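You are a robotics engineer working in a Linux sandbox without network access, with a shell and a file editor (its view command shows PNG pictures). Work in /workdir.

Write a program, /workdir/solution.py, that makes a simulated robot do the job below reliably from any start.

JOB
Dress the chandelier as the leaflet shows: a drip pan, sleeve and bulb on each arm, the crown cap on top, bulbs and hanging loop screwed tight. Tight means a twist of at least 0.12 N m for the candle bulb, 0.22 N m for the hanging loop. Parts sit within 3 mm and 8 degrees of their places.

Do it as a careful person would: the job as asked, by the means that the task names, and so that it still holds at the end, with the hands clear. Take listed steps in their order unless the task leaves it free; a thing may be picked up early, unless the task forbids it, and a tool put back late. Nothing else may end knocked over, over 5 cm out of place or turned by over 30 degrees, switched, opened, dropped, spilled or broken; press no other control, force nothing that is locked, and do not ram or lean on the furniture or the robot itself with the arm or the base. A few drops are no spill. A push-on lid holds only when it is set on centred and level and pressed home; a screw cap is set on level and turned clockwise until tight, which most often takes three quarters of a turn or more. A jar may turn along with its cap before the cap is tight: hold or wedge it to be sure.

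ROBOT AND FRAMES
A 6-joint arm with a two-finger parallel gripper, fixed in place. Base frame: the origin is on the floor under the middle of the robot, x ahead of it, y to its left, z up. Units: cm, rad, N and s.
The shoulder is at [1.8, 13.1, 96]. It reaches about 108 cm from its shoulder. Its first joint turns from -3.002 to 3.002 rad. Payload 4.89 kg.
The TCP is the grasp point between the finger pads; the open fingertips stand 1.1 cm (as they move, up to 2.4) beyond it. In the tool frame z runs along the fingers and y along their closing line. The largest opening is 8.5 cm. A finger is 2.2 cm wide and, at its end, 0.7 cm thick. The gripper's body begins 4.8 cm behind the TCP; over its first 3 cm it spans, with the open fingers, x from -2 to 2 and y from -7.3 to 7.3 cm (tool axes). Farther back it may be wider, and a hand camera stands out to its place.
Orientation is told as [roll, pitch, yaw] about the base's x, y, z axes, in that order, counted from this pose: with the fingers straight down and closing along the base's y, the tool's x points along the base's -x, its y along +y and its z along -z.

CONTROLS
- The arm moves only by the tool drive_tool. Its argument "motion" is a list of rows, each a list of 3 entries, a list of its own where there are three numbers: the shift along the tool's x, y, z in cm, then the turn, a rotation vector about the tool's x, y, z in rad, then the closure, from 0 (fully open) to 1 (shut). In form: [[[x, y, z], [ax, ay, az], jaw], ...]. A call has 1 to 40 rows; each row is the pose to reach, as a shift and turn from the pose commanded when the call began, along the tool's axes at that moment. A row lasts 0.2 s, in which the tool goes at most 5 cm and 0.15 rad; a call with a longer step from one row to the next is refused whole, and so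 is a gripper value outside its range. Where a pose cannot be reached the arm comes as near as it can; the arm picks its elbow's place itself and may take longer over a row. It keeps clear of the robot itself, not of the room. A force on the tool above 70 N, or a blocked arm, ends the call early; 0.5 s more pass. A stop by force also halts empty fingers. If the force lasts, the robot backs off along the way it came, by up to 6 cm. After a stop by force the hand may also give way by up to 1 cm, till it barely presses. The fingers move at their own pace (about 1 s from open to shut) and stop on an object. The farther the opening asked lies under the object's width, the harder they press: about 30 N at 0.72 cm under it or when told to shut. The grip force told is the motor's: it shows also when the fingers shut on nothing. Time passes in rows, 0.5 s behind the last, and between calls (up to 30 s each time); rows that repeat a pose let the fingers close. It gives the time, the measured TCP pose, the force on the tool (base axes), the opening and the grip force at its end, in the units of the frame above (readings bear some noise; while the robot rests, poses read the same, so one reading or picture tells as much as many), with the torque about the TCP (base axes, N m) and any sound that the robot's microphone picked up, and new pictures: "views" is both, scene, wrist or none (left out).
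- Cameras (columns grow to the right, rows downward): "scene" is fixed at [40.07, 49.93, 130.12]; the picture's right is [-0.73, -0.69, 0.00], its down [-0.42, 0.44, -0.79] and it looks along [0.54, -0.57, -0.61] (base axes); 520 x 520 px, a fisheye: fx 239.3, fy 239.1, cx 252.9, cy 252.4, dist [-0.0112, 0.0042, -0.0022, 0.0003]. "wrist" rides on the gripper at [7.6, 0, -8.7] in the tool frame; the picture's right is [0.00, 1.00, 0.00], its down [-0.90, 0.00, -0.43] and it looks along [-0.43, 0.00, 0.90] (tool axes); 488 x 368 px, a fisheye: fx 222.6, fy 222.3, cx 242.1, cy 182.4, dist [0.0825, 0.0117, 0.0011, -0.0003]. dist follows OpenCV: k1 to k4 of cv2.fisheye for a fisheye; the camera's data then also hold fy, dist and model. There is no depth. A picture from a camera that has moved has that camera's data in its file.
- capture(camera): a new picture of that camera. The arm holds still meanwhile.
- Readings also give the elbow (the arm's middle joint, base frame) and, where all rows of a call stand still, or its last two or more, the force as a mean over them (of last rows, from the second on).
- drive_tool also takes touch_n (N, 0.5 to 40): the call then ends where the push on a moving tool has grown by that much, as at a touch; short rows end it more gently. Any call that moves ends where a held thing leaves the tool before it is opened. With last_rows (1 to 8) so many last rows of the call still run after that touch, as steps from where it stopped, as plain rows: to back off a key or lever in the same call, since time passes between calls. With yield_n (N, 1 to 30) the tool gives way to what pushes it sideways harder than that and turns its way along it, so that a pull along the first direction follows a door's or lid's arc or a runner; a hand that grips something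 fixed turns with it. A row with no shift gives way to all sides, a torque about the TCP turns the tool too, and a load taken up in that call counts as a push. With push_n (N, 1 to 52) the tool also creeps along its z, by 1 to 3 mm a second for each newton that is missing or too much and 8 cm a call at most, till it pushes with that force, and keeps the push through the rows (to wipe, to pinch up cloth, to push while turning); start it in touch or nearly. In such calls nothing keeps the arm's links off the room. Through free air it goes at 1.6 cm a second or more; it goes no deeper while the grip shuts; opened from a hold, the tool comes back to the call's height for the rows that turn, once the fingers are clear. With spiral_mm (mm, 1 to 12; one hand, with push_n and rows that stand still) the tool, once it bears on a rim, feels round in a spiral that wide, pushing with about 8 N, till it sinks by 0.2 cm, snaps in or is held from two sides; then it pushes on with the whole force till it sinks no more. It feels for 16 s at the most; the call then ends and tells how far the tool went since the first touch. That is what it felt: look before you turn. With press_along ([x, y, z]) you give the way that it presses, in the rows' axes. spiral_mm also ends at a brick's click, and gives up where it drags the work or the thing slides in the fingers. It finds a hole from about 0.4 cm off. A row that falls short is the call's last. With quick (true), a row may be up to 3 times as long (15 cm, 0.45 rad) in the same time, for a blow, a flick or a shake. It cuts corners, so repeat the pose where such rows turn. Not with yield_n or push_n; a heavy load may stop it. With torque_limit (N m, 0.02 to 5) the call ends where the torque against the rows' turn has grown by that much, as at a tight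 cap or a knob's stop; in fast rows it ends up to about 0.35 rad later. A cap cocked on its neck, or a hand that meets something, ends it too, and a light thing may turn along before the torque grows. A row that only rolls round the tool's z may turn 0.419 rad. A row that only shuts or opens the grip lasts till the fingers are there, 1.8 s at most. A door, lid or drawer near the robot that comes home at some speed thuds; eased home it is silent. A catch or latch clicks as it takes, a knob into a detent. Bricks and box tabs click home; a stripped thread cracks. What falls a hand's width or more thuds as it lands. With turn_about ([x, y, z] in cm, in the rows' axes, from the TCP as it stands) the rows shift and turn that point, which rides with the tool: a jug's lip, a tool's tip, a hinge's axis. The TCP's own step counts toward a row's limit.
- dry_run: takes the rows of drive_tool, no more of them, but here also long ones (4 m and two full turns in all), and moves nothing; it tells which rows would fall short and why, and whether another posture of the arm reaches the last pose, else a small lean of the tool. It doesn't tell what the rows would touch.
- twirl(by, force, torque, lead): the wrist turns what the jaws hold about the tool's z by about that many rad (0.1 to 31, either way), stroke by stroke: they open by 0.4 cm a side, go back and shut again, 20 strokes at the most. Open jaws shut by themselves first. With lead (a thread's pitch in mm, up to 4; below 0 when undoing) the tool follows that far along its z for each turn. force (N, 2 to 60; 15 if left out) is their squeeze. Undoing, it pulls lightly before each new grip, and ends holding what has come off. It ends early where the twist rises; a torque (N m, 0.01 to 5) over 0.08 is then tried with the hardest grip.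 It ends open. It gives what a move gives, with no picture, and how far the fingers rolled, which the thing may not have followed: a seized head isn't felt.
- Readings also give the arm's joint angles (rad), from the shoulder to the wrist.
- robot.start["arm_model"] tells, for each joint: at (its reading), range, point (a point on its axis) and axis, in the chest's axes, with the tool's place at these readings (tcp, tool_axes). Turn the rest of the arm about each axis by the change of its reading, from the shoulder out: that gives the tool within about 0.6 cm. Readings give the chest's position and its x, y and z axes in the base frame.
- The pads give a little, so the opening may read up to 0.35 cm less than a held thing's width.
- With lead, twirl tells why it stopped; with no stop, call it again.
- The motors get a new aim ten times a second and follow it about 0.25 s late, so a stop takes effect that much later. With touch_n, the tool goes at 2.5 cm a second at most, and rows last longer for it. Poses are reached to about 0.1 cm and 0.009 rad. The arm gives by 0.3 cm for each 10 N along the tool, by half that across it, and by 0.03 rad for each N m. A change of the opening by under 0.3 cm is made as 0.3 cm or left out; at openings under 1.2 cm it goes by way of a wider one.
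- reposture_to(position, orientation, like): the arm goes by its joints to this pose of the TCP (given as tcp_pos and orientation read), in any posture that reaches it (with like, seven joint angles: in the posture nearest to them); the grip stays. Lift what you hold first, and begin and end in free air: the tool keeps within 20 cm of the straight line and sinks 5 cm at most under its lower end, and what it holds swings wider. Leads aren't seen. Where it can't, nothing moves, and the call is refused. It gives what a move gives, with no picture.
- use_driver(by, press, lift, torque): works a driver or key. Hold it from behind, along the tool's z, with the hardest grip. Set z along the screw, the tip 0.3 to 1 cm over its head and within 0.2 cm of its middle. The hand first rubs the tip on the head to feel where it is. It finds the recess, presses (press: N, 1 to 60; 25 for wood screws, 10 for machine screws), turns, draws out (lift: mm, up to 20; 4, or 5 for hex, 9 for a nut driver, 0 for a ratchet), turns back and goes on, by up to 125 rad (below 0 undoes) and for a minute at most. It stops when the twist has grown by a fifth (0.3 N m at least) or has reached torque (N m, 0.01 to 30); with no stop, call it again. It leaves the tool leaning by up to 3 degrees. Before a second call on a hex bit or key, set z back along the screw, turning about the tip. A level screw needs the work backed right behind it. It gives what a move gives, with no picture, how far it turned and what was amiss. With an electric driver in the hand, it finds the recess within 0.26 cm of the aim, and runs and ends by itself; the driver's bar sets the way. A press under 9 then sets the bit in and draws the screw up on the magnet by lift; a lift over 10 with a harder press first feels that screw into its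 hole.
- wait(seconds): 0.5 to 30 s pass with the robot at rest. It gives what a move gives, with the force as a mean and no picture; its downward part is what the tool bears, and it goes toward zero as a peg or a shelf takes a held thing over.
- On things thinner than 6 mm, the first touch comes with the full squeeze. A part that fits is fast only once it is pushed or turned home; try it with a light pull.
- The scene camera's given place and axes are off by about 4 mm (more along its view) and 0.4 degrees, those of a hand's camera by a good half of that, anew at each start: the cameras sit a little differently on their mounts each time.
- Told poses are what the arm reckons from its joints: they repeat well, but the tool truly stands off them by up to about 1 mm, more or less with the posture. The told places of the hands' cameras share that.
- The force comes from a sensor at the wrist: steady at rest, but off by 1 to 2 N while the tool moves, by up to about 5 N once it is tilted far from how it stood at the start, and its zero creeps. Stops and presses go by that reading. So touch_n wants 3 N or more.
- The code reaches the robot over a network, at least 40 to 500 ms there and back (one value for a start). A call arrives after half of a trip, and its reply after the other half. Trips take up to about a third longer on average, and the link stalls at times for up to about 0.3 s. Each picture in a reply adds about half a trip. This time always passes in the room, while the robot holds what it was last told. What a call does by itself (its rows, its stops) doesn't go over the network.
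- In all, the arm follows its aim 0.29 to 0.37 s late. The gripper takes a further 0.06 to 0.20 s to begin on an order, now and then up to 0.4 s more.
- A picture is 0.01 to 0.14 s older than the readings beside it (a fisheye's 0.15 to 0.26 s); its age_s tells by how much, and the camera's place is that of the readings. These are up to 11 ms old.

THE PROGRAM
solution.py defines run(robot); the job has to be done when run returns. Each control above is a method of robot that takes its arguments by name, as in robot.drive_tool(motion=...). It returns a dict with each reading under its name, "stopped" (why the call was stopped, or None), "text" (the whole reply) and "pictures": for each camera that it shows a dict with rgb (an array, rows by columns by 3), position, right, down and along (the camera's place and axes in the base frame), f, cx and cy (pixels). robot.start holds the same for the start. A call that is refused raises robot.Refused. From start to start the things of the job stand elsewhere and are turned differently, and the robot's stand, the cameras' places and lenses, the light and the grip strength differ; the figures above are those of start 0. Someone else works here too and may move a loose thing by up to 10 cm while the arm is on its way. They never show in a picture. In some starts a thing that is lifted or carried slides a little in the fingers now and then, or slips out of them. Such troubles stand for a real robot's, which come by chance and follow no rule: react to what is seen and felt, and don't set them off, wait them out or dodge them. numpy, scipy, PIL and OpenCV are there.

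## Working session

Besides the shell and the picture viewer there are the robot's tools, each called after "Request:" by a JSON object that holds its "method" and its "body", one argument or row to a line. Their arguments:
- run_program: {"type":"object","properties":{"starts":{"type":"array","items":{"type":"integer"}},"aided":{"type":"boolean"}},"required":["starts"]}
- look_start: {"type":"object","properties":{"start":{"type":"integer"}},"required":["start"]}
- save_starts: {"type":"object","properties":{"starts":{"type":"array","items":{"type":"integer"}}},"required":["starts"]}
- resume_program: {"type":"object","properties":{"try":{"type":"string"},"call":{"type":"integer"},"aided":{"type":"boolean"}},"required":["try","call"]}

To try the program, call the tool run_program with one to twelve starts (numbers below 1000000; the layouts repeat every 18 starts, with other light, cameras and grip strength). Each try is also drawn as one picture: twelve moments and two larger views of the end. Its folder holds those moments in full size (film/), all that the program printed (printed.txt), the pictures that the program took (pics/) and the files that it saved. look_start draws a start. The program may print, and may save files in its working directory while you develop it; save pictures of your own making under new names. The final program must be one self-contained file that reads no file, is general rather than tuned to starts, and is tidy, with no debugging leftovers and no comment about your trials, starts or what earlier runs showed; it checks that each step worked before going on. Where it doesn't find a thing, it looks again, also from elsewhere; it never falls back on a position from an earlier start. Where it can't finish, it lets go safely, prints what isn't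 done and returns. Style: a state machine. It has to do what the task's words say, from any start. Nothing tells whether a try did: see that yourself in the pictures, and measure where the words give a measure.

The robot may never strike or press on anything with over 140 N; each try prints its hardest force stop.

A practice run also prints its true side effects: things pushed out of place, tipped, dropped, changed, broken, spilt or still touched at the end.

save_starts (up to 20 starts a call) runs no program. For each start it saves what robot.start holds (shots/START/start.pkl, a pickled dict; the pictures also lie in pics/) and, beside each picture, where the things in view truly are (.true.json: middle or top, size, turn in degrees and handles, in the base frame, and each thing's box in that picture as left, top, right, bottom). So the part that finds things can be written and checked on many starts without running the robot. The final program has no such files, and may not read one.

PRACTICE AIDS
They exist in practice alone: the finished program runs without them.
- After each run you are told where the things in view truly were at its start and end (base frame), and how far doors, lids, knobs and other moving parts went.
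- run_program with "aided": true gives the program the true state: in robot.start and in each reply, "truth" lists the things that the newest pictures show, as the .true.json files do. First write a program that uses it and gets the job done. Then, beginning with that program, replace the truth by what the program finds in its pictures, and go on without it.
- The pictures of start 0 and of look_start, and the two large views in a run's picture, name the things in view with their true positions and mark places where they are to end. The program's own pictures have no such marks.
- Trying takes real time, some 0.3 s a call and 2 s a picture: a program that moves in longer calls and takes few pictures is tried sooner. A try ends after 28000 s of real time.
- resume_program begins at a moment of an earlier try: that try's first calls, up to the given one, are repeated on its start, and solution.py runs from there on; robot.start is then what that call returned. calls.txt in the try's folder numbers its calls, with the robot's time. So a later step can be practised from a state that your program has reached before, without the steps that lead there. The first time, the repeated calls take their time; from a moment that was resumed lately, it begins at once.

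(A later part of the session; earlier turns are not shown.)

```bash
cd /workdir; cat dev/src/50_world.py dev/src/60_arm.py
```

```text
# ---------------------------------------------------------------- what is where

class Thing:
    """A shape in its place."""

    def __init__(self, shape, pose):
        self.shape, self.pose = shape, pose
        self.slack = shape in THREADS       # it still has to be screwed tight
        self.studied = False                # it has been measured from several sides

    @property
    def spheres(self):
        return placed(self.pose, self.shape.spheres)

    @property
    def middle(self):
        return self.spheres[:, :3].mean(0)

    @property
    def lowest(self):
        return (self.spheres[:, 2] - self.spheres[:, 3]).min()

    @property
    def upturned(self):
        return self.shape in TOPPLES and self.pose.R[2, 2] < 0

    @property
    def symmetric(self):
        """It looks the same from all sides."""
        return abs(self.pose.R[2, 2]) > .9 and self.shape is not LOOP

    @property
    def grips(self):
        return STRADDLES if self.shape is LOOP and self.pose.R[2, 2] > .8 else GRIPS[self.shape]

    @property
    def leaning(self):
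        """It rests in none of its usual ways."""
        tilts = np.arccos(np.clip([pose.R[2, 2] for pose in [self.pose, UPRIGHT] + self.shape.rests], -1, 1))
        return abs(tilts[1:] - tilts[0]).min() > .13


def reversed_pose(shape, pose):
    """The pose of a sleeve or bulb that is turned end for end."""
    return pose * upside_down(10.3 if shape is BULB else 7.2)


def wrong_way_round(shape, found, view, mask):
    """Whether a fit is of a bulb that matches better when turned end for end; from afar its two ends look alike."""
    def match(pose):
        return np.mean([fit(BULB, pose, [view], [mask], (.3, .3, .3, .04, .04, .04), spans=(8, 6) + SPANS,
                            contrast=contrast).match for contrast in (None, ANY_CONTRAST)])
    if shape is not BULB or found.seen < .25:
        return False
    return match(reversed_pose(BULB, found.pose)) > max(match(found.pose), .3) + .035


def touching(a, b):
    """How far two sets of spheres stay apart; below zero where they overlap."""
    return (np.linalg.norm(a[:, None, :3] - b[:, :3], axis=2) - a[:, None, 3] - b[:, 3]).min()


def largest_patch(cells, grain):
    """The largest connected patch of marked cells, without what is thinner than grain; all cells if there is none."""
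    cells = cv2.morphologyEx(np.uint8(cells), cv2.MORPH_OPEN, np.ones((grain, grain)))
    count, labels, stats, _ = cv2.connectedComponentsWithStats(cells)
    return labels == (1 + stats[1:, 4].argmax() if count > 1 else 0)


class World:
    """The table, the chandelier, the furnishings and the parts, as last seen."""
    # What is searched for: the shape, its way of resting, the height looked at, the turns tried, and the least score.
    SEARCHES = [(BULB, 0, 1.75, 15, .35), (PAN, 0, 1.1, 1, .25), (CAP, 0, 1., 1, .25),
                (SLEEVE, 0, 5., 1, .2), (SLEEVE, 1, 1.3, 12, .3), (LOOP, 0, 1., 24, .3), (LOOP, 1, 2.6, 16, .35)]

    def __init__(self):
        self.chandelier = self.table = self.half = None
        self.furnishings, self.loose, self.fitted = [], [], []
        self.failed = []        # tool poses in which taking or putting on a part went wrong
        self.chance = np.random.default_rng(0)

    def failures(self, thing):
        return sum(np.linalg.norm(pose.p - thing.middle) < 6 for pose in self.failed)

    def things(self, *without):
        return [t for t in [self.chandelier] + self.furnishings + self.fitted + self.loose if t and t not in without]

    def spheres(self, *without):
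        return np.vstack([t.spheres for t in self.things(*without)] + [np.zeros((0, 4))])

    def posts(self, shape):
        """The points on the table under the posts that still lack a part of this shape."""
        spots = [SOCKET_RADIUS * heading(i * np.pi / 2) for i in range(4)] if ORDER.count(shape) > 1 else [np.zeros(3)]
        return [p for p in self.chandelier.pose.apply(np.array(spots))
                if not any(t.shape is shape and np.linalg.norm((t.pose.p - p)[:2]) < 3 for t in self.fitted)]

    def post_under(self, thing):
        """The point under the post on which a loose part stands upright; None if it stands on none."""
        foot = thing.pose.p - UP * MOUNTS[thing.shape].rest
        spots = [spot for spot in self.posts(thing.shape) if np.linalg.norm(spot - foot) < 1.1]
        return spots[0] if spots and thing.pose.R[2, 2] > .98 else None

    def put_on(self, thing, spot, R):
        """Notes that a part now rests on the post over this point, turned about like these axes."""
        self.loose.remove(thing)
        self.fitted.append(thing)
        thing.pose = Pose(spot + UP * MOUNTS[thing.shape].rest, axes(UP, R[:, 0]))

    def masks(self, views, things):
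        """For each view the pixels that these things leave clear; the chandelier's flat foot hides nothing."""
        spheres = np.vstack([t.spheres[t.spheres[:, 2] > TABLE + .6] if t is self.chandelier else t.spheres
                             for t in things])
        return [view.clear_of(spheres) for view in views]

    def sight(self, view, target, *without):
        """The pixels of a view in which nothing stands before the target, given as spheres."""
        spheres = self.spheres(*without)
        distances, to_target = (np.linalg.norm(s[:, :3] - view.camera.p, axis=1) for s in (spheres, target))
        spheres = spheres[(distances < to_target.mean()) & (spheres[:, 2] > target[:, 2].min())]
        apart = (np.linalg.norm(spheres[:, None, :3] - target[:, :3], axis=2) - target[:, 3]).min(1) > .5
        return view.clear_of(spheres[apart])

    def on_table(self, points, margin=0.):
        return (abs((points - self.table.p) @ self.table.R)[..., :2] + margin < self.half).all(-1)

    def ground(self, point):
        """The height of the highest thing that may bear a part at this place."""
        x, y, _ = abs(self.chandelier.pose.inverse().apply(point))
        tops = [t.shape.pieces[0][1][:, 2].max() for t in self.furnishings
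                if t.shape is not LEAFLET and (abs(t.pose.inverse().apply(point))[:2] < (15, 4)).all()]
        return TABLE + max(tops + [.75 * (x + y < 9.9)])

    def find_chandelier(self, views):
        plan = Plan(views, [v.free for v in views], (-60, -110), (120, 110), .5)
        yaws = np.radians(np.arange(0, 90, 2))
        fits = [fit(CHANDELIER, pose, views) for pose in plan.search(SOCKETS, UPRIGHT, 13, yaws, .3, 4)]
        fits = [f for f in fits if f.match > .4 and f.seen > 1]
        if fits:
            self.chandelier = Thing(CHANDELIER, max(fits, key=lambda f: f.match).pose)
        return bool(fits)

    def find_furnishings(self, views):
        """The table's edges, the two wooden racks and the leaflet."""
        centre, self.furnishings = self.chandelier.pose.p, []
        masks = self.masks(views, [self.chandelier] + self.fitted)
        plan = Plan(views, masks, centre - 85, centre + 85, .5)
        top = plan.grid[largest_patch(plan.layer(TABLE, 'table') > .4, 5)]
        middle, size, angle = cv2.minAreaRect(np.float32(top[:, :2]))
        back = heading(math.radians(angle + 90 * (size[0] > size[1])))
        self.table = Pose(np.array([*middle, TABLE]), axes(UP, np.cross(back, UP) * np.sign(back[:2] @ middle)))
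        self.half = np.array([max(size), min(size)]) / 2
        for pose in plan.search(BLOCK, UPRIGHT, 2, np.radians(np.arange(0, 180, 5)), .42, 4, self.on_table):
            fits = {shape: fit(shape, pose, views, masks, spans=(6, 4, 3, 2, 1, 1)) for shape in (BLOCK, BOARD)}
            shape, found = max(fits.items(), key=lambda item: item[1].match)
            if found.match > .5 and all(t.shape is not shape for t in self.furnishings):
                self.furnishings.append(Thing(shape, found.pose))
        masks = self.masks(views, [self.chandelier] + self.fitted + self.furnishings)
        plan = Plan(views, masks, centre - 85, centre + 85, .5)
        yaws = bearing(self.table.R[:, 0]) + np.radians(np.arange(-60, 61, 3))
        fits = [fit(LEAFLET, pose, views, masks, (3, 3, .005, 1e-4, 1e-4, 1), spans=(12, 8, 6, 4, 3, 2, 1, 1))
                for pose in plan.search(LEAFLET, UPRIGHT, 0, yaws, .4, 3, lambda p: self.on_table(p, 12), 'other')]
        self.furnishings += [Thing(LEAFLET, f.pose) for f in sorted(fits, key=lambda f: -f.match)[:1]]

    @staticmethod
    def measure(shape, pose, views, masks, spans=SPANS):
        """Fits a resting part, either way up; one that rests on something else may be at any height."""
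        thing, contrast = Thing(shape, pose), ANY_CONTRAST if pose.p[2] > TABLE + 7 else None
        rise, lean = (.2, .06) if thing.leaning else (.1, .01) if thing.lowest > TABLE + .3 else (.005, 1e-4)
        spread = (1, 1, rise, lean, lean, 1e-4 if thing.symmetric else 1)
        fits = [fit(shape, pose, views, masks, spread, spans=spans, contrast=contrast)]
        if shape in TOPPLES and not thing.leaning:
            flipped = pose * shape.rests[1]
            fits.append(fit(shape, flipped, views, masks, spread, spans=(8, 6) + spans, contrast=contrast))
        fits = [f._replace(match=f.match - .1 * Thing(shape, f.pose).upturned) for f in fits]
        return max(fits, key=lambda f: f.match - .3 * abs(Thing(shape, f.pose).lowest - thing.lowest))

    @staticmethod
    def measure_freely(shape, starts, views, masks):
        """The best fit, at any slant, from some rough starts."""
        def loosely(start, spans):
            contrast = ANY_CONTRAST if start.p[2] > TABLE + 7 else None
            found = fit(shape, start, views, masks, (1, 1, 1, .4, .4, .4), spans=spans, contrast=contrast)
            return found._replace(match=found.match - .1 - (Thing(shape, found.pose).lowest < TABLE - .35))
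        rough = sorted((loosely(start, (8, 5, 4, 3, 2)) for start in starts), key=lambda f: f.match)[-3:]
        return max((loosely(found.pose, (2, 1.5, 1, 1)) for found in rough), key=lambda f: f.match)

    def measure_leaning(self, shape, pose, views, masks):
        """Fits a part that may have come to rest on something."""
        middle, sides = Thing(shape, pose).middle, [pose] + [pose * shape.rests[-1]] * (shape in TOPPLES)
        starts = [side.turned(turn(slant * heading(i * np.pi / 2)), middle).moved(UP * rise)
                  for side in sides for slant, rise, i in [(0, .7, 0), (0, 2.6, 0)] + [(.45, 1., i) for i in range(4)]]
        return self.measure_freely(shape, starts, views, masks)

    def measure_askew(self, thing, views):
        """Fits a part that may hang askew on the top of its post."""
        shape, top = thing.shape, np.append(thing.pose.p[:2], TABLE + MOUNTS[thing.shape].entry - .1)
        masks = [self.sight(view, placed(UPRIGHT.moved(top), shape.spheres), thing) for view in views]
        starts = [Pose(top, turn(.33 * heading(i * np.pi / 3)) @ turn(UP * k * np.pi / 6))
                  for i in range(6) for k in range(6 if shape is LOOP else 1)]
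        return self.measure_freely(shape, starts, views, masks)

    def measure_nearby(self, thing, view):
        """Fits a resting part in a close picture; if it has rolled or been nudged, its surroundings are searched."""
        shape, masks = thing.shape, [self.sight(view, thing.spheres, thing)]
        found = self.measure(shape, thing.pose, [view], masks)
        if found.match > .65:
            return found
        others, yaws = self.spheres(thing), (0,) if thing.symmetric else (-.35, 0, .35)
        starts = [thing.pose.turned(turn(UP * yaw), thing.middle).moved((x, y, 0))
                  for x, y, yaw in itertools.product(np.arange(-2, 3), np.arange(-2, 3), yaws)]
        fits = [self.measure(shape, start, [view], masks, spans=(8, 6) + SPANS) for start in starts]
        fits = [f for f in fits if f.match > max(.6, found.match + .15) and f.seen > .5
                and touching(placed(f.pose, shape.spheres), others) > -.8]
        return max([found] + fits, key=lambda f: f.match)

    def measure_on_post(self, thing, views, highest=0.):
        """Fits a part that is on its post, where it may have turned, or sit higher than thought, up to this height."""
        shape, fits = thing.shape, []
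        spread = (.08, .08, .2, .02, .02, .2 if shape is LOOP else 1e-4)
        yaws = np.arange(8 if shape is LOOP else 1) * np.pi / 8
        for rise, yaw in itertools.product(np.arange(0, max(highest - thing.pose.p[2], .1), .5), yaws):
            pose = thing.pose.turned(turn(UP * yaw), thing.pose.p).moved(UP * rise)
            masks = [self.sight(view, placed(pose, shape.spheres), thing) for view in views]
            found = [fit(shape, pose, views, masks, spread, contrast=contrast) for contrast in (None, ANY_CONTRAST)]
            fits += [(f.match - .08 * (rise > 0) - .08 * (yaw > 0) - (f.seen < .3), f) for f in found]
        return max(fits, key=lambda f: f[0])[1]

    def find_parts(self, views, leaning):
        """Looks for the parts that are not yet fitted, also for leaning ones if so told; tells whether it found all.

        A part that stays missing keeps its last place, to be kept clear of and looked at from close by."""
        tall = [self.chandelier] + self.fitted + [t for t in self.furnishings if t.shape is LEAFLET]
        masks = self.masks(views, tall)
        reach = self.table.apply(corners((*-self.half, 0), (*self.half, 0)))
        plan, candidates = Plan(views, masks, reach.min(0) - 3, reach.max(0) + 3, .3), []
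        before, self.loose, wanted = self.loose, [], list(ORDER)
        for thing in self.fitted:
            wanted.remove(thing.shape)
        for shape, rest, z, turns, floor in (s for s in self.SEARCHES if s[0] in wanted):
            yaws = np.arange(turns) * (2 if shape is LOOP else 1) * np.pi / turns
            count = 24 if z > 3 else 12
            for pose in plan.search(shape, shape.rests[rest], z, yaws, floor, count, lambda p: self.on_table(p, -1)):
                starts = [pose] + [reversed_pose(shape, pose)] * (shape is BULB)
                for start, lift in itertools.product(starts, {0., self.ground(Thing(shape, pose).middle) - TABLE}):
                    candidates.append((shape, self.measure(shape, start.moved(UP * lift), views, masks)))
        candidates += [(t.shape, self.measure(t.shape, t.pose, views, masks)) for t in before]

        def vacant(shape, found):
            return shape in wanted and touching(placed(found.pose, shape.spheres), self.spheres()) > -.8
        for threshold in (.72, .55):
            if threshold < .7:
                masks = self.masks(views, tall + self.loose)
                candidates = [(s, self.measure(s, f.pose, views, masks)) for s, f in candidates
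                              if s in wanted and f.match > .15]
                doubtful = sorted((c for c in candidates if leaning and vacant(*c)), key=lambda c: -c[1].match)[:12]
                candidates += [(s, self.measure_leaning(s, f.pose, views, masks)) for s, f in doubtful]
            for shape, found in sorted(candidates, key=lambda c: -c[1].match):
                if found.match > threshold and found.seen > .8 and vacant(shape, found):
                    self.loose.append(Thing(shape, found.pose))
                    wanted.remove(shape)
        self.loose += [t for t in before if t.shape in wanted
                       and not any(np.linalg.norm(t.middle - new.middle) < 2 for new in self.loose)]
        return not wanted
# ---------------------------------------------------------------- moving

class Mishap(Exception):
    """A step did not go as planned."""


class Arm:
    """Sends the tool along paths of base-frame poses and keeps the latest readings."""

    def __init__(self, robot):
        self.robot = robot
        self.read(robot.start)
        self.aim, self.asked = self.pose, OPEN      # the pose and the opening that were commanded last
        self.trail = []                             # the poses that the tool has crept through since it left the open

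    def read(self, reply):
        self.pose = Pose(np.array(reply['tcp_pos'], float),
                         Rotation.from_euler('xyz', reply['orientation']).as_matrix() * (-1, 1, -1))
        self.opening, self.squeeze = reply['gripper_width'], reply['gripper_force']
        self.force, self.torque = np.array(reply['contact_force'], float), np.array(reply['torque'], float)
        self.stopped = reply['stopped']

    def send(self, poses, **limits):
        """One call with these rows. Rows count from the commanded pose, which has to be reckoned along."""
        back = self.aim.inverse()
        rows = [[(back * a).p.tolist(), turn_of((back * a).R).tolist(), 1 - self.asked / OPEN] for a in poses]
        self.read(self.robot.drive_tool(motion=rows, **limits))
        distance, angle = poses[-1].gap(self.pose)
        arrived = not self.stopped and distance < .8 + .01 * self.aim.gap(poses[-1])[0] and angle < .1
        if self.stopped and 'measured' not in self.stopped:
            passed = [self.aim] + along([self.aim] + poses, .05, .005)
            self.aim = passed[nearest(passed, self.pose)]
        else:
            self.aim = poses[-1] if arrived else self.pose
        return arrived

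    def anchor(self):
        """Counts the next move from where the tool truly is, which takes out the error of the moves before."""
        self.aim = self.pose

    def follow(self, poses, step=4.5, angle=.14, **limits):
        """Goes through the poses in straight legs; tells whether the tool got to the end."""
        rows = along([self.aim] + list(poses), step, angle)
        while rows:
            n = next((i for i, a in enumerate(rows) if i == 39 or self.aim.gap(a)[1] > 2.8), len(rows))
            now, rows = rows[:n], rows[n:]
            if not self.send(now if rows else now + now[-1:], **limits):
                return False
        return True

    def creep(self, poses, step=.4, touch=8):
        """The same, slowly, and only until the tool touches something."""
        way = [self.aim] + along([self.aim] + list(poses), step, step / 12)
        arrived = self.follow(poses, step, step / 12, touch_n=touch)
        self.trail = self.trail + way[:nearest(way, self.aim)]
        return arrived

    def retrace(self):
        """Creeps back along the trail, or upward if there is none; tells whether the tool got to the end."""
        trail = self.trail or [self.aim.moved(3 * UP)]
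        arrived = self.creep(trail[::-1], .5, 15)
        self.trail = trail[:nearest(trail, self.aim)]
        return arrived

    def feel(self):
        """Presses down lightly and feels round in a spiral; tells whether the load came to be held from the sides."""
        self.send([self.aim] * 3, push_n=6, spiral_mm=4, press_along=(-UP @ self.aim.R).tolist())
        self.anchor()
        return 'two sides' in (self.stopped or '')

    def twist(self, axis, readings=1):
        """The torque about the upright through this point, as the mean of some readings."""
        total = 0.
        for i in range(readings):
            if i:
                self.send([self.aim])
            total += self.torque[2] + np.cross(self.pose.p - axis, self.force)[2] / 100
        return total / readings

    def jaws(self, opening):
        before, self.asked = self.asked, float(np.clip(opening, 0, OPEN))
        if self.asked != before:
            self.send([self.aim] * 3)
```

```bash
cd /workdir; cat dev/src/70_job.py
```

```text
# ---------------------------------------------------------------- the job

class Job:
    """The state machine. Each state is a method that does one step, checks it, and returns the next state."""
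    PATIENCE = 48       # fresh starts and mishaps without progress, after which the job is given up
    # Rings of survey views about the arm's first axis: radius, degrees between views, tilt and swivel of the hand.
    SWEEPS = [[(51, 22, -.1, 0), (75, 14, -.05, 0)], [(42, 25, -.1, .9), (62, 17, -.1, -.9), (78, 15, .05, .9)],
              [(48, 21, -.1, -1.5), (68, 15, 0, 1.5)]]

    def __init__(self, robot):
        self.robot, self.arm, self.world = robot, Arm(robot), World()
        self.kinematics = Kinematics(robot.start)
        self.planner = Planner(self.kinematics, self.world)
        self.home = self.arm.pose
        self.seat, self.blue = UPRIGHT, None        # the camera's error on the hand, and the table's colour
        self.awkward = []                           # parts that are best taken before the chandelier fills
        self.thing = self.pick = self.delivery = None
        self.venture = None                         # the pose that is to blame if the present step goes wrong
        self.held, self.aside = None, False         # the part's pose in the hand, and whether it goes back to the table
        self.towing = None                          # a part that the held sleeve is to move, and the sleeve's path
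        self.arc, self.notch, self.turns = None, 0, 0.
        self.attempts = self.setbacks = 0

    def run(self):
        """Steps through the states. A failed step, a refused call or an unusable picture leads to recovery."""
        state = self.survey
        while state:
            try:
                state = state()
            except (Mishap, self.robot.Refused, ValueError, cv2.error) as trouble:
                print(f'{state.__name__}: {trouble}')
                self.setbacks += 1
                if state == self.finish:
                    break
                state = self.recover if self.setbacks < self.PATIENCE else self.finish
        for shape in ORDER[len(self.world.fitted):]:
            print(f'Not done: a {shape.name} is not on.')
        for thing in self.world.fitted:
            if thing.slack:
                print(f'Not done: a {thing.shape.name} is not tight.')

    # ---- what the states share

    def look(self):
        view = View(self.robot.capture(camera='wrist')['pictures']['wrist'], self.blue, self.arm.pose, self.arm.opening)
        view.camera, self.blue = view.told * self.seat, view.blue
        return view

    def situation(self):
        """The space round the hand, its opening and its load."""
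        if self.held:
            return self.planner.space(self.thing), self.arm.opening, placed(self.held, self.thing.shape.spheres)
        return self.planner.space(), self.arm.opening, None

    def withdraw(self, planned=None):
        """Leaves a tight place; if no better way is found, by the one planned before, or else as the hand came in."""
        (space, opening, load), arm = self.situation(), self.arm
        if space.clearance(arm.aim, opening, load) < Space.FREE:
            way = space.way_out(arm.aim, opening, load) or planned
            arrived = arm.creep(way, .5, 15) if way else arm.retrace()
            if not arrived or space.clearance(arm.aim, opening, load) < Space.SAFE:
                raise Mishap(arm.stopped or 'the hand is hemmed in')

    def travel(self, goal, opening=None):
        """Goes to a pose in the open; tells whether it got there. The fingers narrow before, but widen only there."""
        arm, opening = self.arm, opening or self.arm.asked
        arm.jaws(min(opening, arm.asked))
        arm.anchor()
        space, width, load = self.situation()
        legs, arm.trail = space.route(arm.aim, goal, width, load), []
        arrived = legs and all(arm.follow([leg.at(i) for i in range(len(leg.p) - 1, 0, -2)][::-1]) for leg in legs)
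        if legs and arm.stopped:
            raise Mishap(arm.stopped)
        if arrived:
            arm.jaws(opening)
        return bool(arrived)

    def sweep(self, rings):
        """Pictures from above, from all places on these rings that look onto the table."""
        origin, views = self.kinematics.origin * (1, 1, 0), []
        ground = level_grid((-110, -130), (130, 130), 1.5) + UP * TABLE
        blue = np.zeros(ground.shape[:2], np.uint8)
        poses = [Pose(origin + radius * heading(a) + UP * 109, hand_axes(a + swivel, tilt))
                 for radius, step, tilt, swivel in rings for a in np.radians(np.arange(-130 // step * step, 131, step))]
        seen = [View(picture) for picture in self.robot.start['pictures'].values()]
        while True:
            for view in seen:
                blue |= View.sample(view.share('table') * view.free, view.pixels(ground)) > .7
            hull = cv2.convexHull(np.float32(ground[largest_patch(blue, 3)][:, :2]))
            wanted = [i for i, a in enumerate(poses) if cv2.pointPolygonTest(hull, a.p[:2].tolist(), True) > -9]
            if not wanted:
                return views
            pose = poses.pop(min(wanted, key=lambda i: np.linalg.norm(poses[i].p - self.arm.pose.p)))
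            seen = [self.look()] if self.travel(pose, OPEN) else []
            views += seen

    def circle(self, target, swivels, tilt, places):
        """Pictures of a point from several sides, with the point at one of these places in the tool frame."""
        views = []
        for R in hand_axes(self.kinematics.outward(target) + np.radians(swivels), tilt):
            if any(self.travel(Pose(target - R @ place, R)) for place in places):
                views.append(self.look())
        return views

    def sight_part(self, view):
        """Measures the part on the table in a picture; if nothing of it shows there, it is struck off."""
        found = self.world.measure_nearby(self.thing, view)
        if found.seen > .5 and found.match < .15:
            self.world.loose.remove(self.thing)
            raise Mishap(f'the {self.thing.shape.name} is no longer where it was')
        return found

    def has_grip(self, width):
        return self.arm.squeeze > 6 and abs(self.arm.opening - width) < .75

    def let_go(self, opening=None):
        self.held = None
        self.arm.jaws(opening or self.pick.grip.width + 1.6)
        self.withdraw()

    def swing(self, notch):
        """Moves the open fingers along their arc round the part."""
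        notches = np.linspace(self.notch, notch, 2 + abs(notch - self.notch) // 2).round().astype(int)
        if not self.arm.follow([self.arc.at(i).moved(self.thing.pose.p) for i in notches]):
            raise Mishap(f'the hand cannot get round the {self.thing.shape.name}')
        self.notch = notch

    # ---- the states

    def survey(self):
        """Finds the chandelier, the furnishings and all loose parts."""
        world, views = self.world, []
        for count, rings in enumerate(self.SWEEPS):
            views += self.sweep(rings)
            if not views:
                raise Mishap('the hand cannot get over the table')
            if not world.chandelier:
                if not world.find_chandelier(views):
                    continue
                views += self.circle(world.chandelier.pose.p + 14 * UP, (-150, -80, 80, 150), -.1,
                                     [(-15, 0, 20), (-11, 0, 20), (-7, 0, 21)])
                found, self.seat = calibrate(world.chandelier.pose, views)
                world.chandelier.pose = found.pose
            elif count == 1:
                views += self.circle(world.chandelier.pose.p, (-150, -90, -30, 30, 90, 150), .1,
                                     [(-16, 0, 26), (-14, 0, 33), (-8, 0, 36)])
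            world.find_furnishings(views)
            if world.find_parts(views, leaning=count > 0):
                break
        if not world.chandelier:
            raise Mishap('the chandelier is not in sight')
        self.awkward = [t for t in world.loose if self.planner.cornered(t)]
        return self.choose

    def choose(self):
        """Picks the next part of the leaflet's order, or a part that has to be set aside first."""
        world, planner = self.world, self.planner
        self.thing, self.setbacks = next((t for t in world.fitted if t.slack), None), self.setbacks + 1
        if self.setbacks > self.PATIENCE or len(world.fitted) == len(ORDER) and not self.thing:
            return self.finish
        if self.thing:
            return self.check
        shape = ORDER[len(world.fitted)]
        loose = sorted(world.loose, key=lambda t: (world.failures(t), t not in self.awkward))
        due = [t for t in loose if t.shape is shape]
        urgent = [t for t in due if t in self.awkward]
        trapped = [t for t in loose if t in self.awkward and t not in due]

        def blockers(things):
            return (other for t in things for other in planner.blockers(t))
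        tactics = [(2 * trapped, 'aside'), (blockers(trapped), 'aside'), (trapped, 'tow'),
                   (urgent, 'fit'), (urgent, 'aside'), (blockers(urgent), 'aside'), (urgent, 'tow'),
                   (due, 'fit'), (due, 'aside'), (blockers(due), 'aside'), (due, 'tow')]
        for thing, tactic in ((t, tactic) for things, tactic in tactics for t in things):
            self.aside = tactic != 'fit'
            self.pick, path = planner.tow(thing) if tactic == 'tow' else (planner.fetch(thing, self.aside), None)
            if self.pick:
                self.thing, self.towing = self.pick.thing, (thing, path) if tactic == 'tow' else None
                return self.approach
        raise Mishap(f'no {shape.name} is within reach')

    def approach(self):
        """Goes over the part, measures it again, and puts the open fingers round it."""
        thing, pick = self.thing, self.pick
        way, self.venture = [pick.pose] + pick.empty, pick.pose
        if not self.travel(way[-1], pick.opening):
            raise Mishap(f'no way leads to the {thing.shape.name}')
        view = self.look()
        found = self.sight_part(view)
        if wrong_way_round(thing.shape, found, view, self.world.sight(view, thing.spheres, thing)):
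            thing.pose = reversed_pose(BULB, found.pose)
            return self.choose
        if found.seen > .25:
            if found.match < (.4 if thing.studied else .62):
                return self.study
            shift, thing.pose = found.pose * thing.pose.inverse(), found.pose
            if np.dot(pick.pose.gap(shift * pick.pose), (1, 3)) > .6:
                return self.choose
            self.pick = pick._replace(part=shift * pick.part, pose=shift * pick.pose)
            way = [shift * pose for pose in way]
        way = self.planner.space(thing).eased(way, pick.opening, thing)
        self.arm.anchor()
        if not self.arm.creep(way[::-1]) and self.arm.pose.gap(way[0])[0] > .25:
            self.arm.retrace()
            raise Mishap(f'the fingers touched something on the way to the {thing.shape.name}')
        return self.grip

    def study(self):
        """Looks from several sides at a part that does not show as expected: it may lean on something."""
        thing, world, views = self.thing, self.world, [self.look()]
        views += self.circle(thing.middle, (-130, -45, 45, 130), .3, [(2, 0, 10), (0, 0, 16), (-2, 0, 26)])
        masks = [world.sight(view, thing.spheres, thing) for view in views]
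        fits = [measure(thing.shape, thing.pose, views, masks) for measure in (world.measure, world.measure_leaning)]
        found = max(fits, key=lambda f: f.match)
        if found.match < .3:
            world.loose.remove(thing)
        if found.match < .45 or thing.studied:
            raise Mishap(f'the {thing.shape.name} cannot be made out')
        thing.pose, thing.studied = found.pose, True
        return self.choose

    def grip(self):
        """Centres the fingers by a last picture, closes them, and lifts."""
        thing, pick, arm = self.thing, self.pick, self.arm
        found = self.sight_part(self.look())
        shift = found.pose * thing.pose.inverse() if found.match > .5 and found.seen > .25 else UPRIGHT
        pose, part, thing.pose = shift * pick.pose, shift * pick.part, shift * thing.pose
        if np.dot(pose.gap(pick.pose), (1, 3)) > 1:
            self.withdraw(pick.empty)
            return self.choose
        if pose.gap(arm.pose)[0] > .08:
            arm.anchor()
            arm.creep([pose], .1)
        for harder in (0, .35):
            arm.jaws(pick.grip.width - .45 - harder)
            if arm.squeeze > 10:
                break
        if not self.has_grip(pick.grip.width):
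            raise Mishap(f'the fingers missed the {thing.shape.name}')
        held = arm.pose.inverse() * part
        centre = (held * pick.grip.frame).p
        if pick.grip.firm:
            held = held.turned(shortest_turn(held.R[:, 2], unit(held.R[:, 2] * (1, 0, 1))), centre)
        self.held, self.attempts = held.moved(np.array([0, -pick.grip.aside - centre[1], 0])), 0
        thing.pose = part
        try:
            self.withdraw(pick.laden)
        except Mishap:
            stuck = self.has_grip(pick.grip.width)
            if stuck:
                arm.creep([pose], .3)
            self.let_go(pick.opening)
            spot = self.world.post_under(thing)
            if not stuck or not thing.slack or spot is None:
                raise
            # A bulb or loop that its post does not let go is on it after all, and only has to be screwed tight.
            self.world.put_on(thing, spot, part.R)
            return self.embrace
        return self.tow if self.towing else self.carry

    def tow(self):
        """Moves a part that is out of reach to a better place, with the end of the held sleeve."""
        (far, points), arm = self.towing, self.arm
        self.held = arm.pose.inverse() * fit_in_hand(SLEEVE, arm.pose * self.held, self.look(), .12).pose
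        way = self.planner.pull(far, points, self.thing, self.held)
        if not way or not self.travel(way[0]) or not self.has_grip(self.pick.grip.width):
            raise Mishap(f'the sleeve did not get to the {far.shape.name}')
        arm.anchor()
        if not arm.creep(way, touch=7):
            raise Mishap('the sleeve caught on something')
        far.pose = far.pose.moved(points[-2] - points[0])
        self.withdraw()
        return self.carry

    def carry(self):
        """Brings the part over its post, or over a free place on the table."""
        thing, width = self.thing, self.pick.grip.width
        ends = (self.planner.set_downs if self.aside else self.planner.deliveries)(thing, self.held, width)
        self.venture = None
        self.delivery = next((end for end in ends[:12] if self.travel(end.look)), None)
        if not self.delivery:
            raise Mishap(f'there is no way with the {thing.shape.name}')
        if not self.has_grip(width):
            raise Mishap(f'the {thing.shape.name} has slipped out')
        self.venture = self.delivery.release
        return self.set_down if self.aside else self.align

    def set_down(self):
        """Lays the part on the table and measures where it has come to rest."""
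        thing, arm = self.thing, self.arm
        if arm.creep([self.delivery.hover], touch=6):
            arm.creep([self.delivery.release.moved(UP * -.3)], .1, 5)
        thing.pose = arm.pose * self.held
        thing.pose = thing.pose.moved(UP * (TABLE - thing.lowest))
        self.let_go()
        if thing.leaning or self.towing:
            return self.survey
        found = self.sight_part(self.look())
        if found.match < .45:
            raise Mishap(f'the {thing.shape.name} is not where it was laid')
        thing.pose, self.awkward = found.pose, [t for t in self.awkward if t is not thing]
        return self.choose

    def align(self):
        """Measures the part in the hand and its post in one picture, and brings the one over the other."""
        thing, arm, mount = self.thing, self.arm, MOUNTS[self.thing.shape]
        view = self.look()
        drop = (self.delivery.release * self.held).p[2] - TABLE
        found = fit_in_hand(thing.shape, arm.pose * self.held, view, .05 if self.attempts else .12)
        slid, self.held = found.pose.gap(arm.pose * self.held), arm.pose.inverse() * found.pose
        if wrong_way_round(thing.shape, found, view, view.free):
            self.held, thing.pose = reversed_pose(BULB, self.held), reversed_pose(BULB, thing.pose)
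            raise Mishap('the bulb is held end for end')
        if np.dot(slid, (1, 5)) > .8 and self.attempts < 3:
            self.attempts += 1
            return self.carry
        post = UPRIGHT.moved(self.delivery.spot)
        mask = self.world.sight(view, placed(post, mount.post.spheres), thing)
        mask &= view.clear_of(placed(found.pose, thing.shape.spheres))
        seen = fit(mount.post, post, [view], [mask], (.08, .08, .03, 1e-4, 1e-4, 1e-4), spans=(3, 2, 1.5, 1, 1))
        spot = (seen.pose.p if seen.match > .4 and seen.seen > .2 else post.p) * (1, 1, 0) + UP * TABLE
        upright = Pose(spot, shortest_turn(found.pose.R[:, 2], UP) @ found.pose.R) * self.held.inverse()
        self.delivery = self.delivery._replace(hover=upright.moved(UP * (mount.entry + .4)),
                                               release=upright.moved(UP * drop))
        arm.anchor()
        if not arm.follow([self.delivery.hover.moved(UP * .6)], 1.5):
            raise Mishap(arm.stopped or 'the arm fell short')
        return self.insert

    def insert(self):
        """Lowers the part onto its post; where it lands on something, the wrist feels round for the way in."""
        thing, arm, mount, delivery = self.thing, self.arm, MOUNTS[self.thing.shape], self.delivery
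        end = delivery.release.moved(UP * (.1 if thing.shape in (PAN, SLEEVE) else -.5))
        mouth = delivery.hover.moved(-UP * min(2., delivery.hover.p[2] - end.p[2]))

        def excess():
            """How far the part is still too high, if it is still held."""
            return (arm.pose * self.held).p[2] - TABLE - mount.caught if self.has_grip(self.pick.grip.width) else 0.
        for goal, step, touch in ((delivery.hover, .3, 6), (mouth, .12, 6), (end, .3, 7)):
            arm.anchor()
            if not arm.creep([goal], step, touch):
                break
        confined = (thing.shape is LOOP or excess() > 0) and arm.feel()
        way_back = [arm.aim.moved(UP * (delivery.look.p - arm.aim.p)), delivery.look]
        if excess() > .3 * confined and arm.creep(way_back, .5, 12):
            self.attempts += 1
            if self.attempts > 3:
                raise Mishap(f'the {thing.shape.name} does not go on')
            return self.align
        self.world.put_on(thing, delivery.spot, (delivery.release * self.held).R)
        self.let_go()
        return self.check

    def check(self):
        """Looks whether the part sits where it belongs, from more sides if one picture leaves a doubt."""
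        thing, world, views = self.thing, self.world, [self.look()]
        for swivels in ((), (-60, 0, 60), (-120, 120, 180)):
            views += self.circle(thing.middle, swivels, .45, [(4, 0, 10), (3, 0, 15), (2, 0, 20)]) if swivels else []
            found = world.measure_on_post(thing, views, TABLE + MOUNTS[thing.shape].entry + .3)
            off = found.pose.gap(thing.pose)[0] + .5 * np.linalg.norm(found.pose.R[:, 2] - UP)
            if found.match > .5 and found.seen > .3 and off < .45:
                self.venture, self.setbacks = None, self.setbacks * thing.slack
                return self.embrace if thing.slack else self.choose
        if thing.shape in THREADS and not thing.slack:
            thing.slack = True
            raise Mishap(f'the {thing.shape.name} is not home')
        found = max(found, world.measure_askew(thing, views), key=lambda f: f.match)
        world.fitted.remove(thing)
        world.loose.append(thing)
        if thing.shape in TOPPLES:
            thing.pose = thing.pose * upside_down(.4 if thing.shape is PAN else 1.5)
            flipped = world.measure_on_post(thing, views)
            found = flipped if flipped.match > found.match - .05 else found
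        thing.pose = found.pose
        raise Mishap(f'the {thing.shape.name} does not sit on its post')

    def embrace(self):
        """Puts the open fingers round a bulb or the loop, and finds its axis by pictures from two sides."""
        thing, arm, thread = self.thing, self.arm, THREADS[self.thing.shape]
        self.arc, self.turns, space = self.planner.arc(thing), 0., self.planner.space()
        for self.notch in range(0, len(self.arc.p) if self.arc else 0, NOTCHES // 12):
            pose = self.arc.at(self.notch).moved(thing.pose.p)
            way = space.way_out(pose, thread.clearing)
            if way and self.travel(way[-1], thread.clearing):
                break
        else:
            raise Mishap(f'the hand cannot get round the {thing.shape.name}')
        arm.anchor()
        if not arm.creep(way[::-1] + [pose]):
            raise Mishap(f'the fingers touched the {thing.shape.name} too soon')
        views = []
        for notch in (min(NOTCHES // 4, len(self.arc.p) - 1), 0):
            self.swing(notch)
            views.append(self.look())
        found = self.world.measure_on_post(thing, views)
        if found.match > .35:
            thing.pose = Pose(np.append(found.pose.p[:2], thing.pose.p[2]), axes(UP, found.pose.R[:, 0]))
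        arm.anchor()
        return self.stroke

    def stroke(self):
        """Grips the part and turns it clockwise, to the arc's end or until the wrist feels the twist that it needs."""
        thing, arm, arc = self.thing, self.arm, self.arc
        thread, mount = THREADS[thing.shape], MOUNTS[thing.shape]
        by_faces = abs(arc.R[:NOTCHES // 2 + 1, :, 1] @ thing.pose.R[:, 0]).argmin()
        self.swing(by_faces if thing.shape is LOOP else 0)
        idle, twist, bias = arm.twist(thing.pose.p, 2), 0., arm.force
        arm.jaws(thread.holding)
        if not self.has_grip(thread.width):
            raise Mishap(f'the fingers missed the {thing.shape.name}')
        while self.notch < len(arc.p) - 1 and twist < thread.twist:
            # A push from the side shows that the true axis lies that way.
            push = (arm.force - bias) * (1, 1, 0)
            thing.pose = thing.pose.moved(.015 * (push - np.clip(push, -2.5, 2.5)))
            gently = twist > .35 * thread.twist or arm.stopped
            steps = np.arange(min(2 if gently else 38, len(arc.p) - self.notch))
            poses = [arc.at(self.notch + i).moved(thing.pose.p - UP * thread.lead * i / NOTCHES) for i in steps]
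            if not arm.follow(poses[1:], **({} if gently else {'torque_limit': .4 * thread.twist})) and gently:
                raise Mishap(f'the hand cannot turn the {thing.shape.name}')
            done = np.argmin([pose.gap(arm.aim)[1] for pose in poses])
            self.notch, self.turns = self.notch + done, self.turns + done / NOTCHES
            down = -UP * done / NOTCHES
            thing.pose = Pose(thing.pose.p + down * thread.lead, turn(down * 2 * np.pi) @ thing.pose.R)
            twist = abs(arm.twist(thing.pose.p) - idle)
        loaded = arm.twist(thing.pose.p, 4 if twist > .5 * thread.twist else 1)
        arm.jaws(thread.clearing)
        thing.pose.p[2] = max(thing.pose.p[2], TABLE + mount.home)
        if twist > .5 * thread.twist and abs(loaded - arm.twist(thing.pose.p, 4)) > .85 * thread.twist:
            thing.pose.p[2], thing.slack = TABLE + mount.home, False
            self.withdraw()
            return self.check
        if self.turns > (mount.rest - mount.home) / thread.lead + 4:
            raise Mishap(f'the {thing.shape.name} does not get tight')
        return self.stroke

    def recover(self):
        """Puts down what is still held and gets clear, before looking at everything again."""
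        if self.venture:
            self.world.failed.append(self.venture)
        self.venture = None
        if self.held and self.has_grip(self.pick.grip.width):
            self.aside = True
            self.withdraw()
            return self.carry
        self.held = None
        if self.arm.squeeze > 3:
            self.arm.jaws(self.arm.opening + 1.2)
        self.withdraw()
        return self.survey

    def finish(self):
        """Lowers what is still held until it rests on something, and takes the hand clear of the work."""
        if self.arm.squeeze > 3:
            if self.held:
                below = self.arm.aim.moved(-UP * np.arange(0, 80, .5)[:, None])
                barred = self.planner.space(self.thing).clearance(below, self.arm.opening) < Space.TIGHT
                self.arm.creep([below.at(max(barred.argmax() - 1, 0))], .5, 7)
            self.held = None
            self.arm.jaws(self.arm.opening + 1.6)
        self.withdraw()
        self.travel(self.home)


def run(robot):
    Job(robot).run()
```

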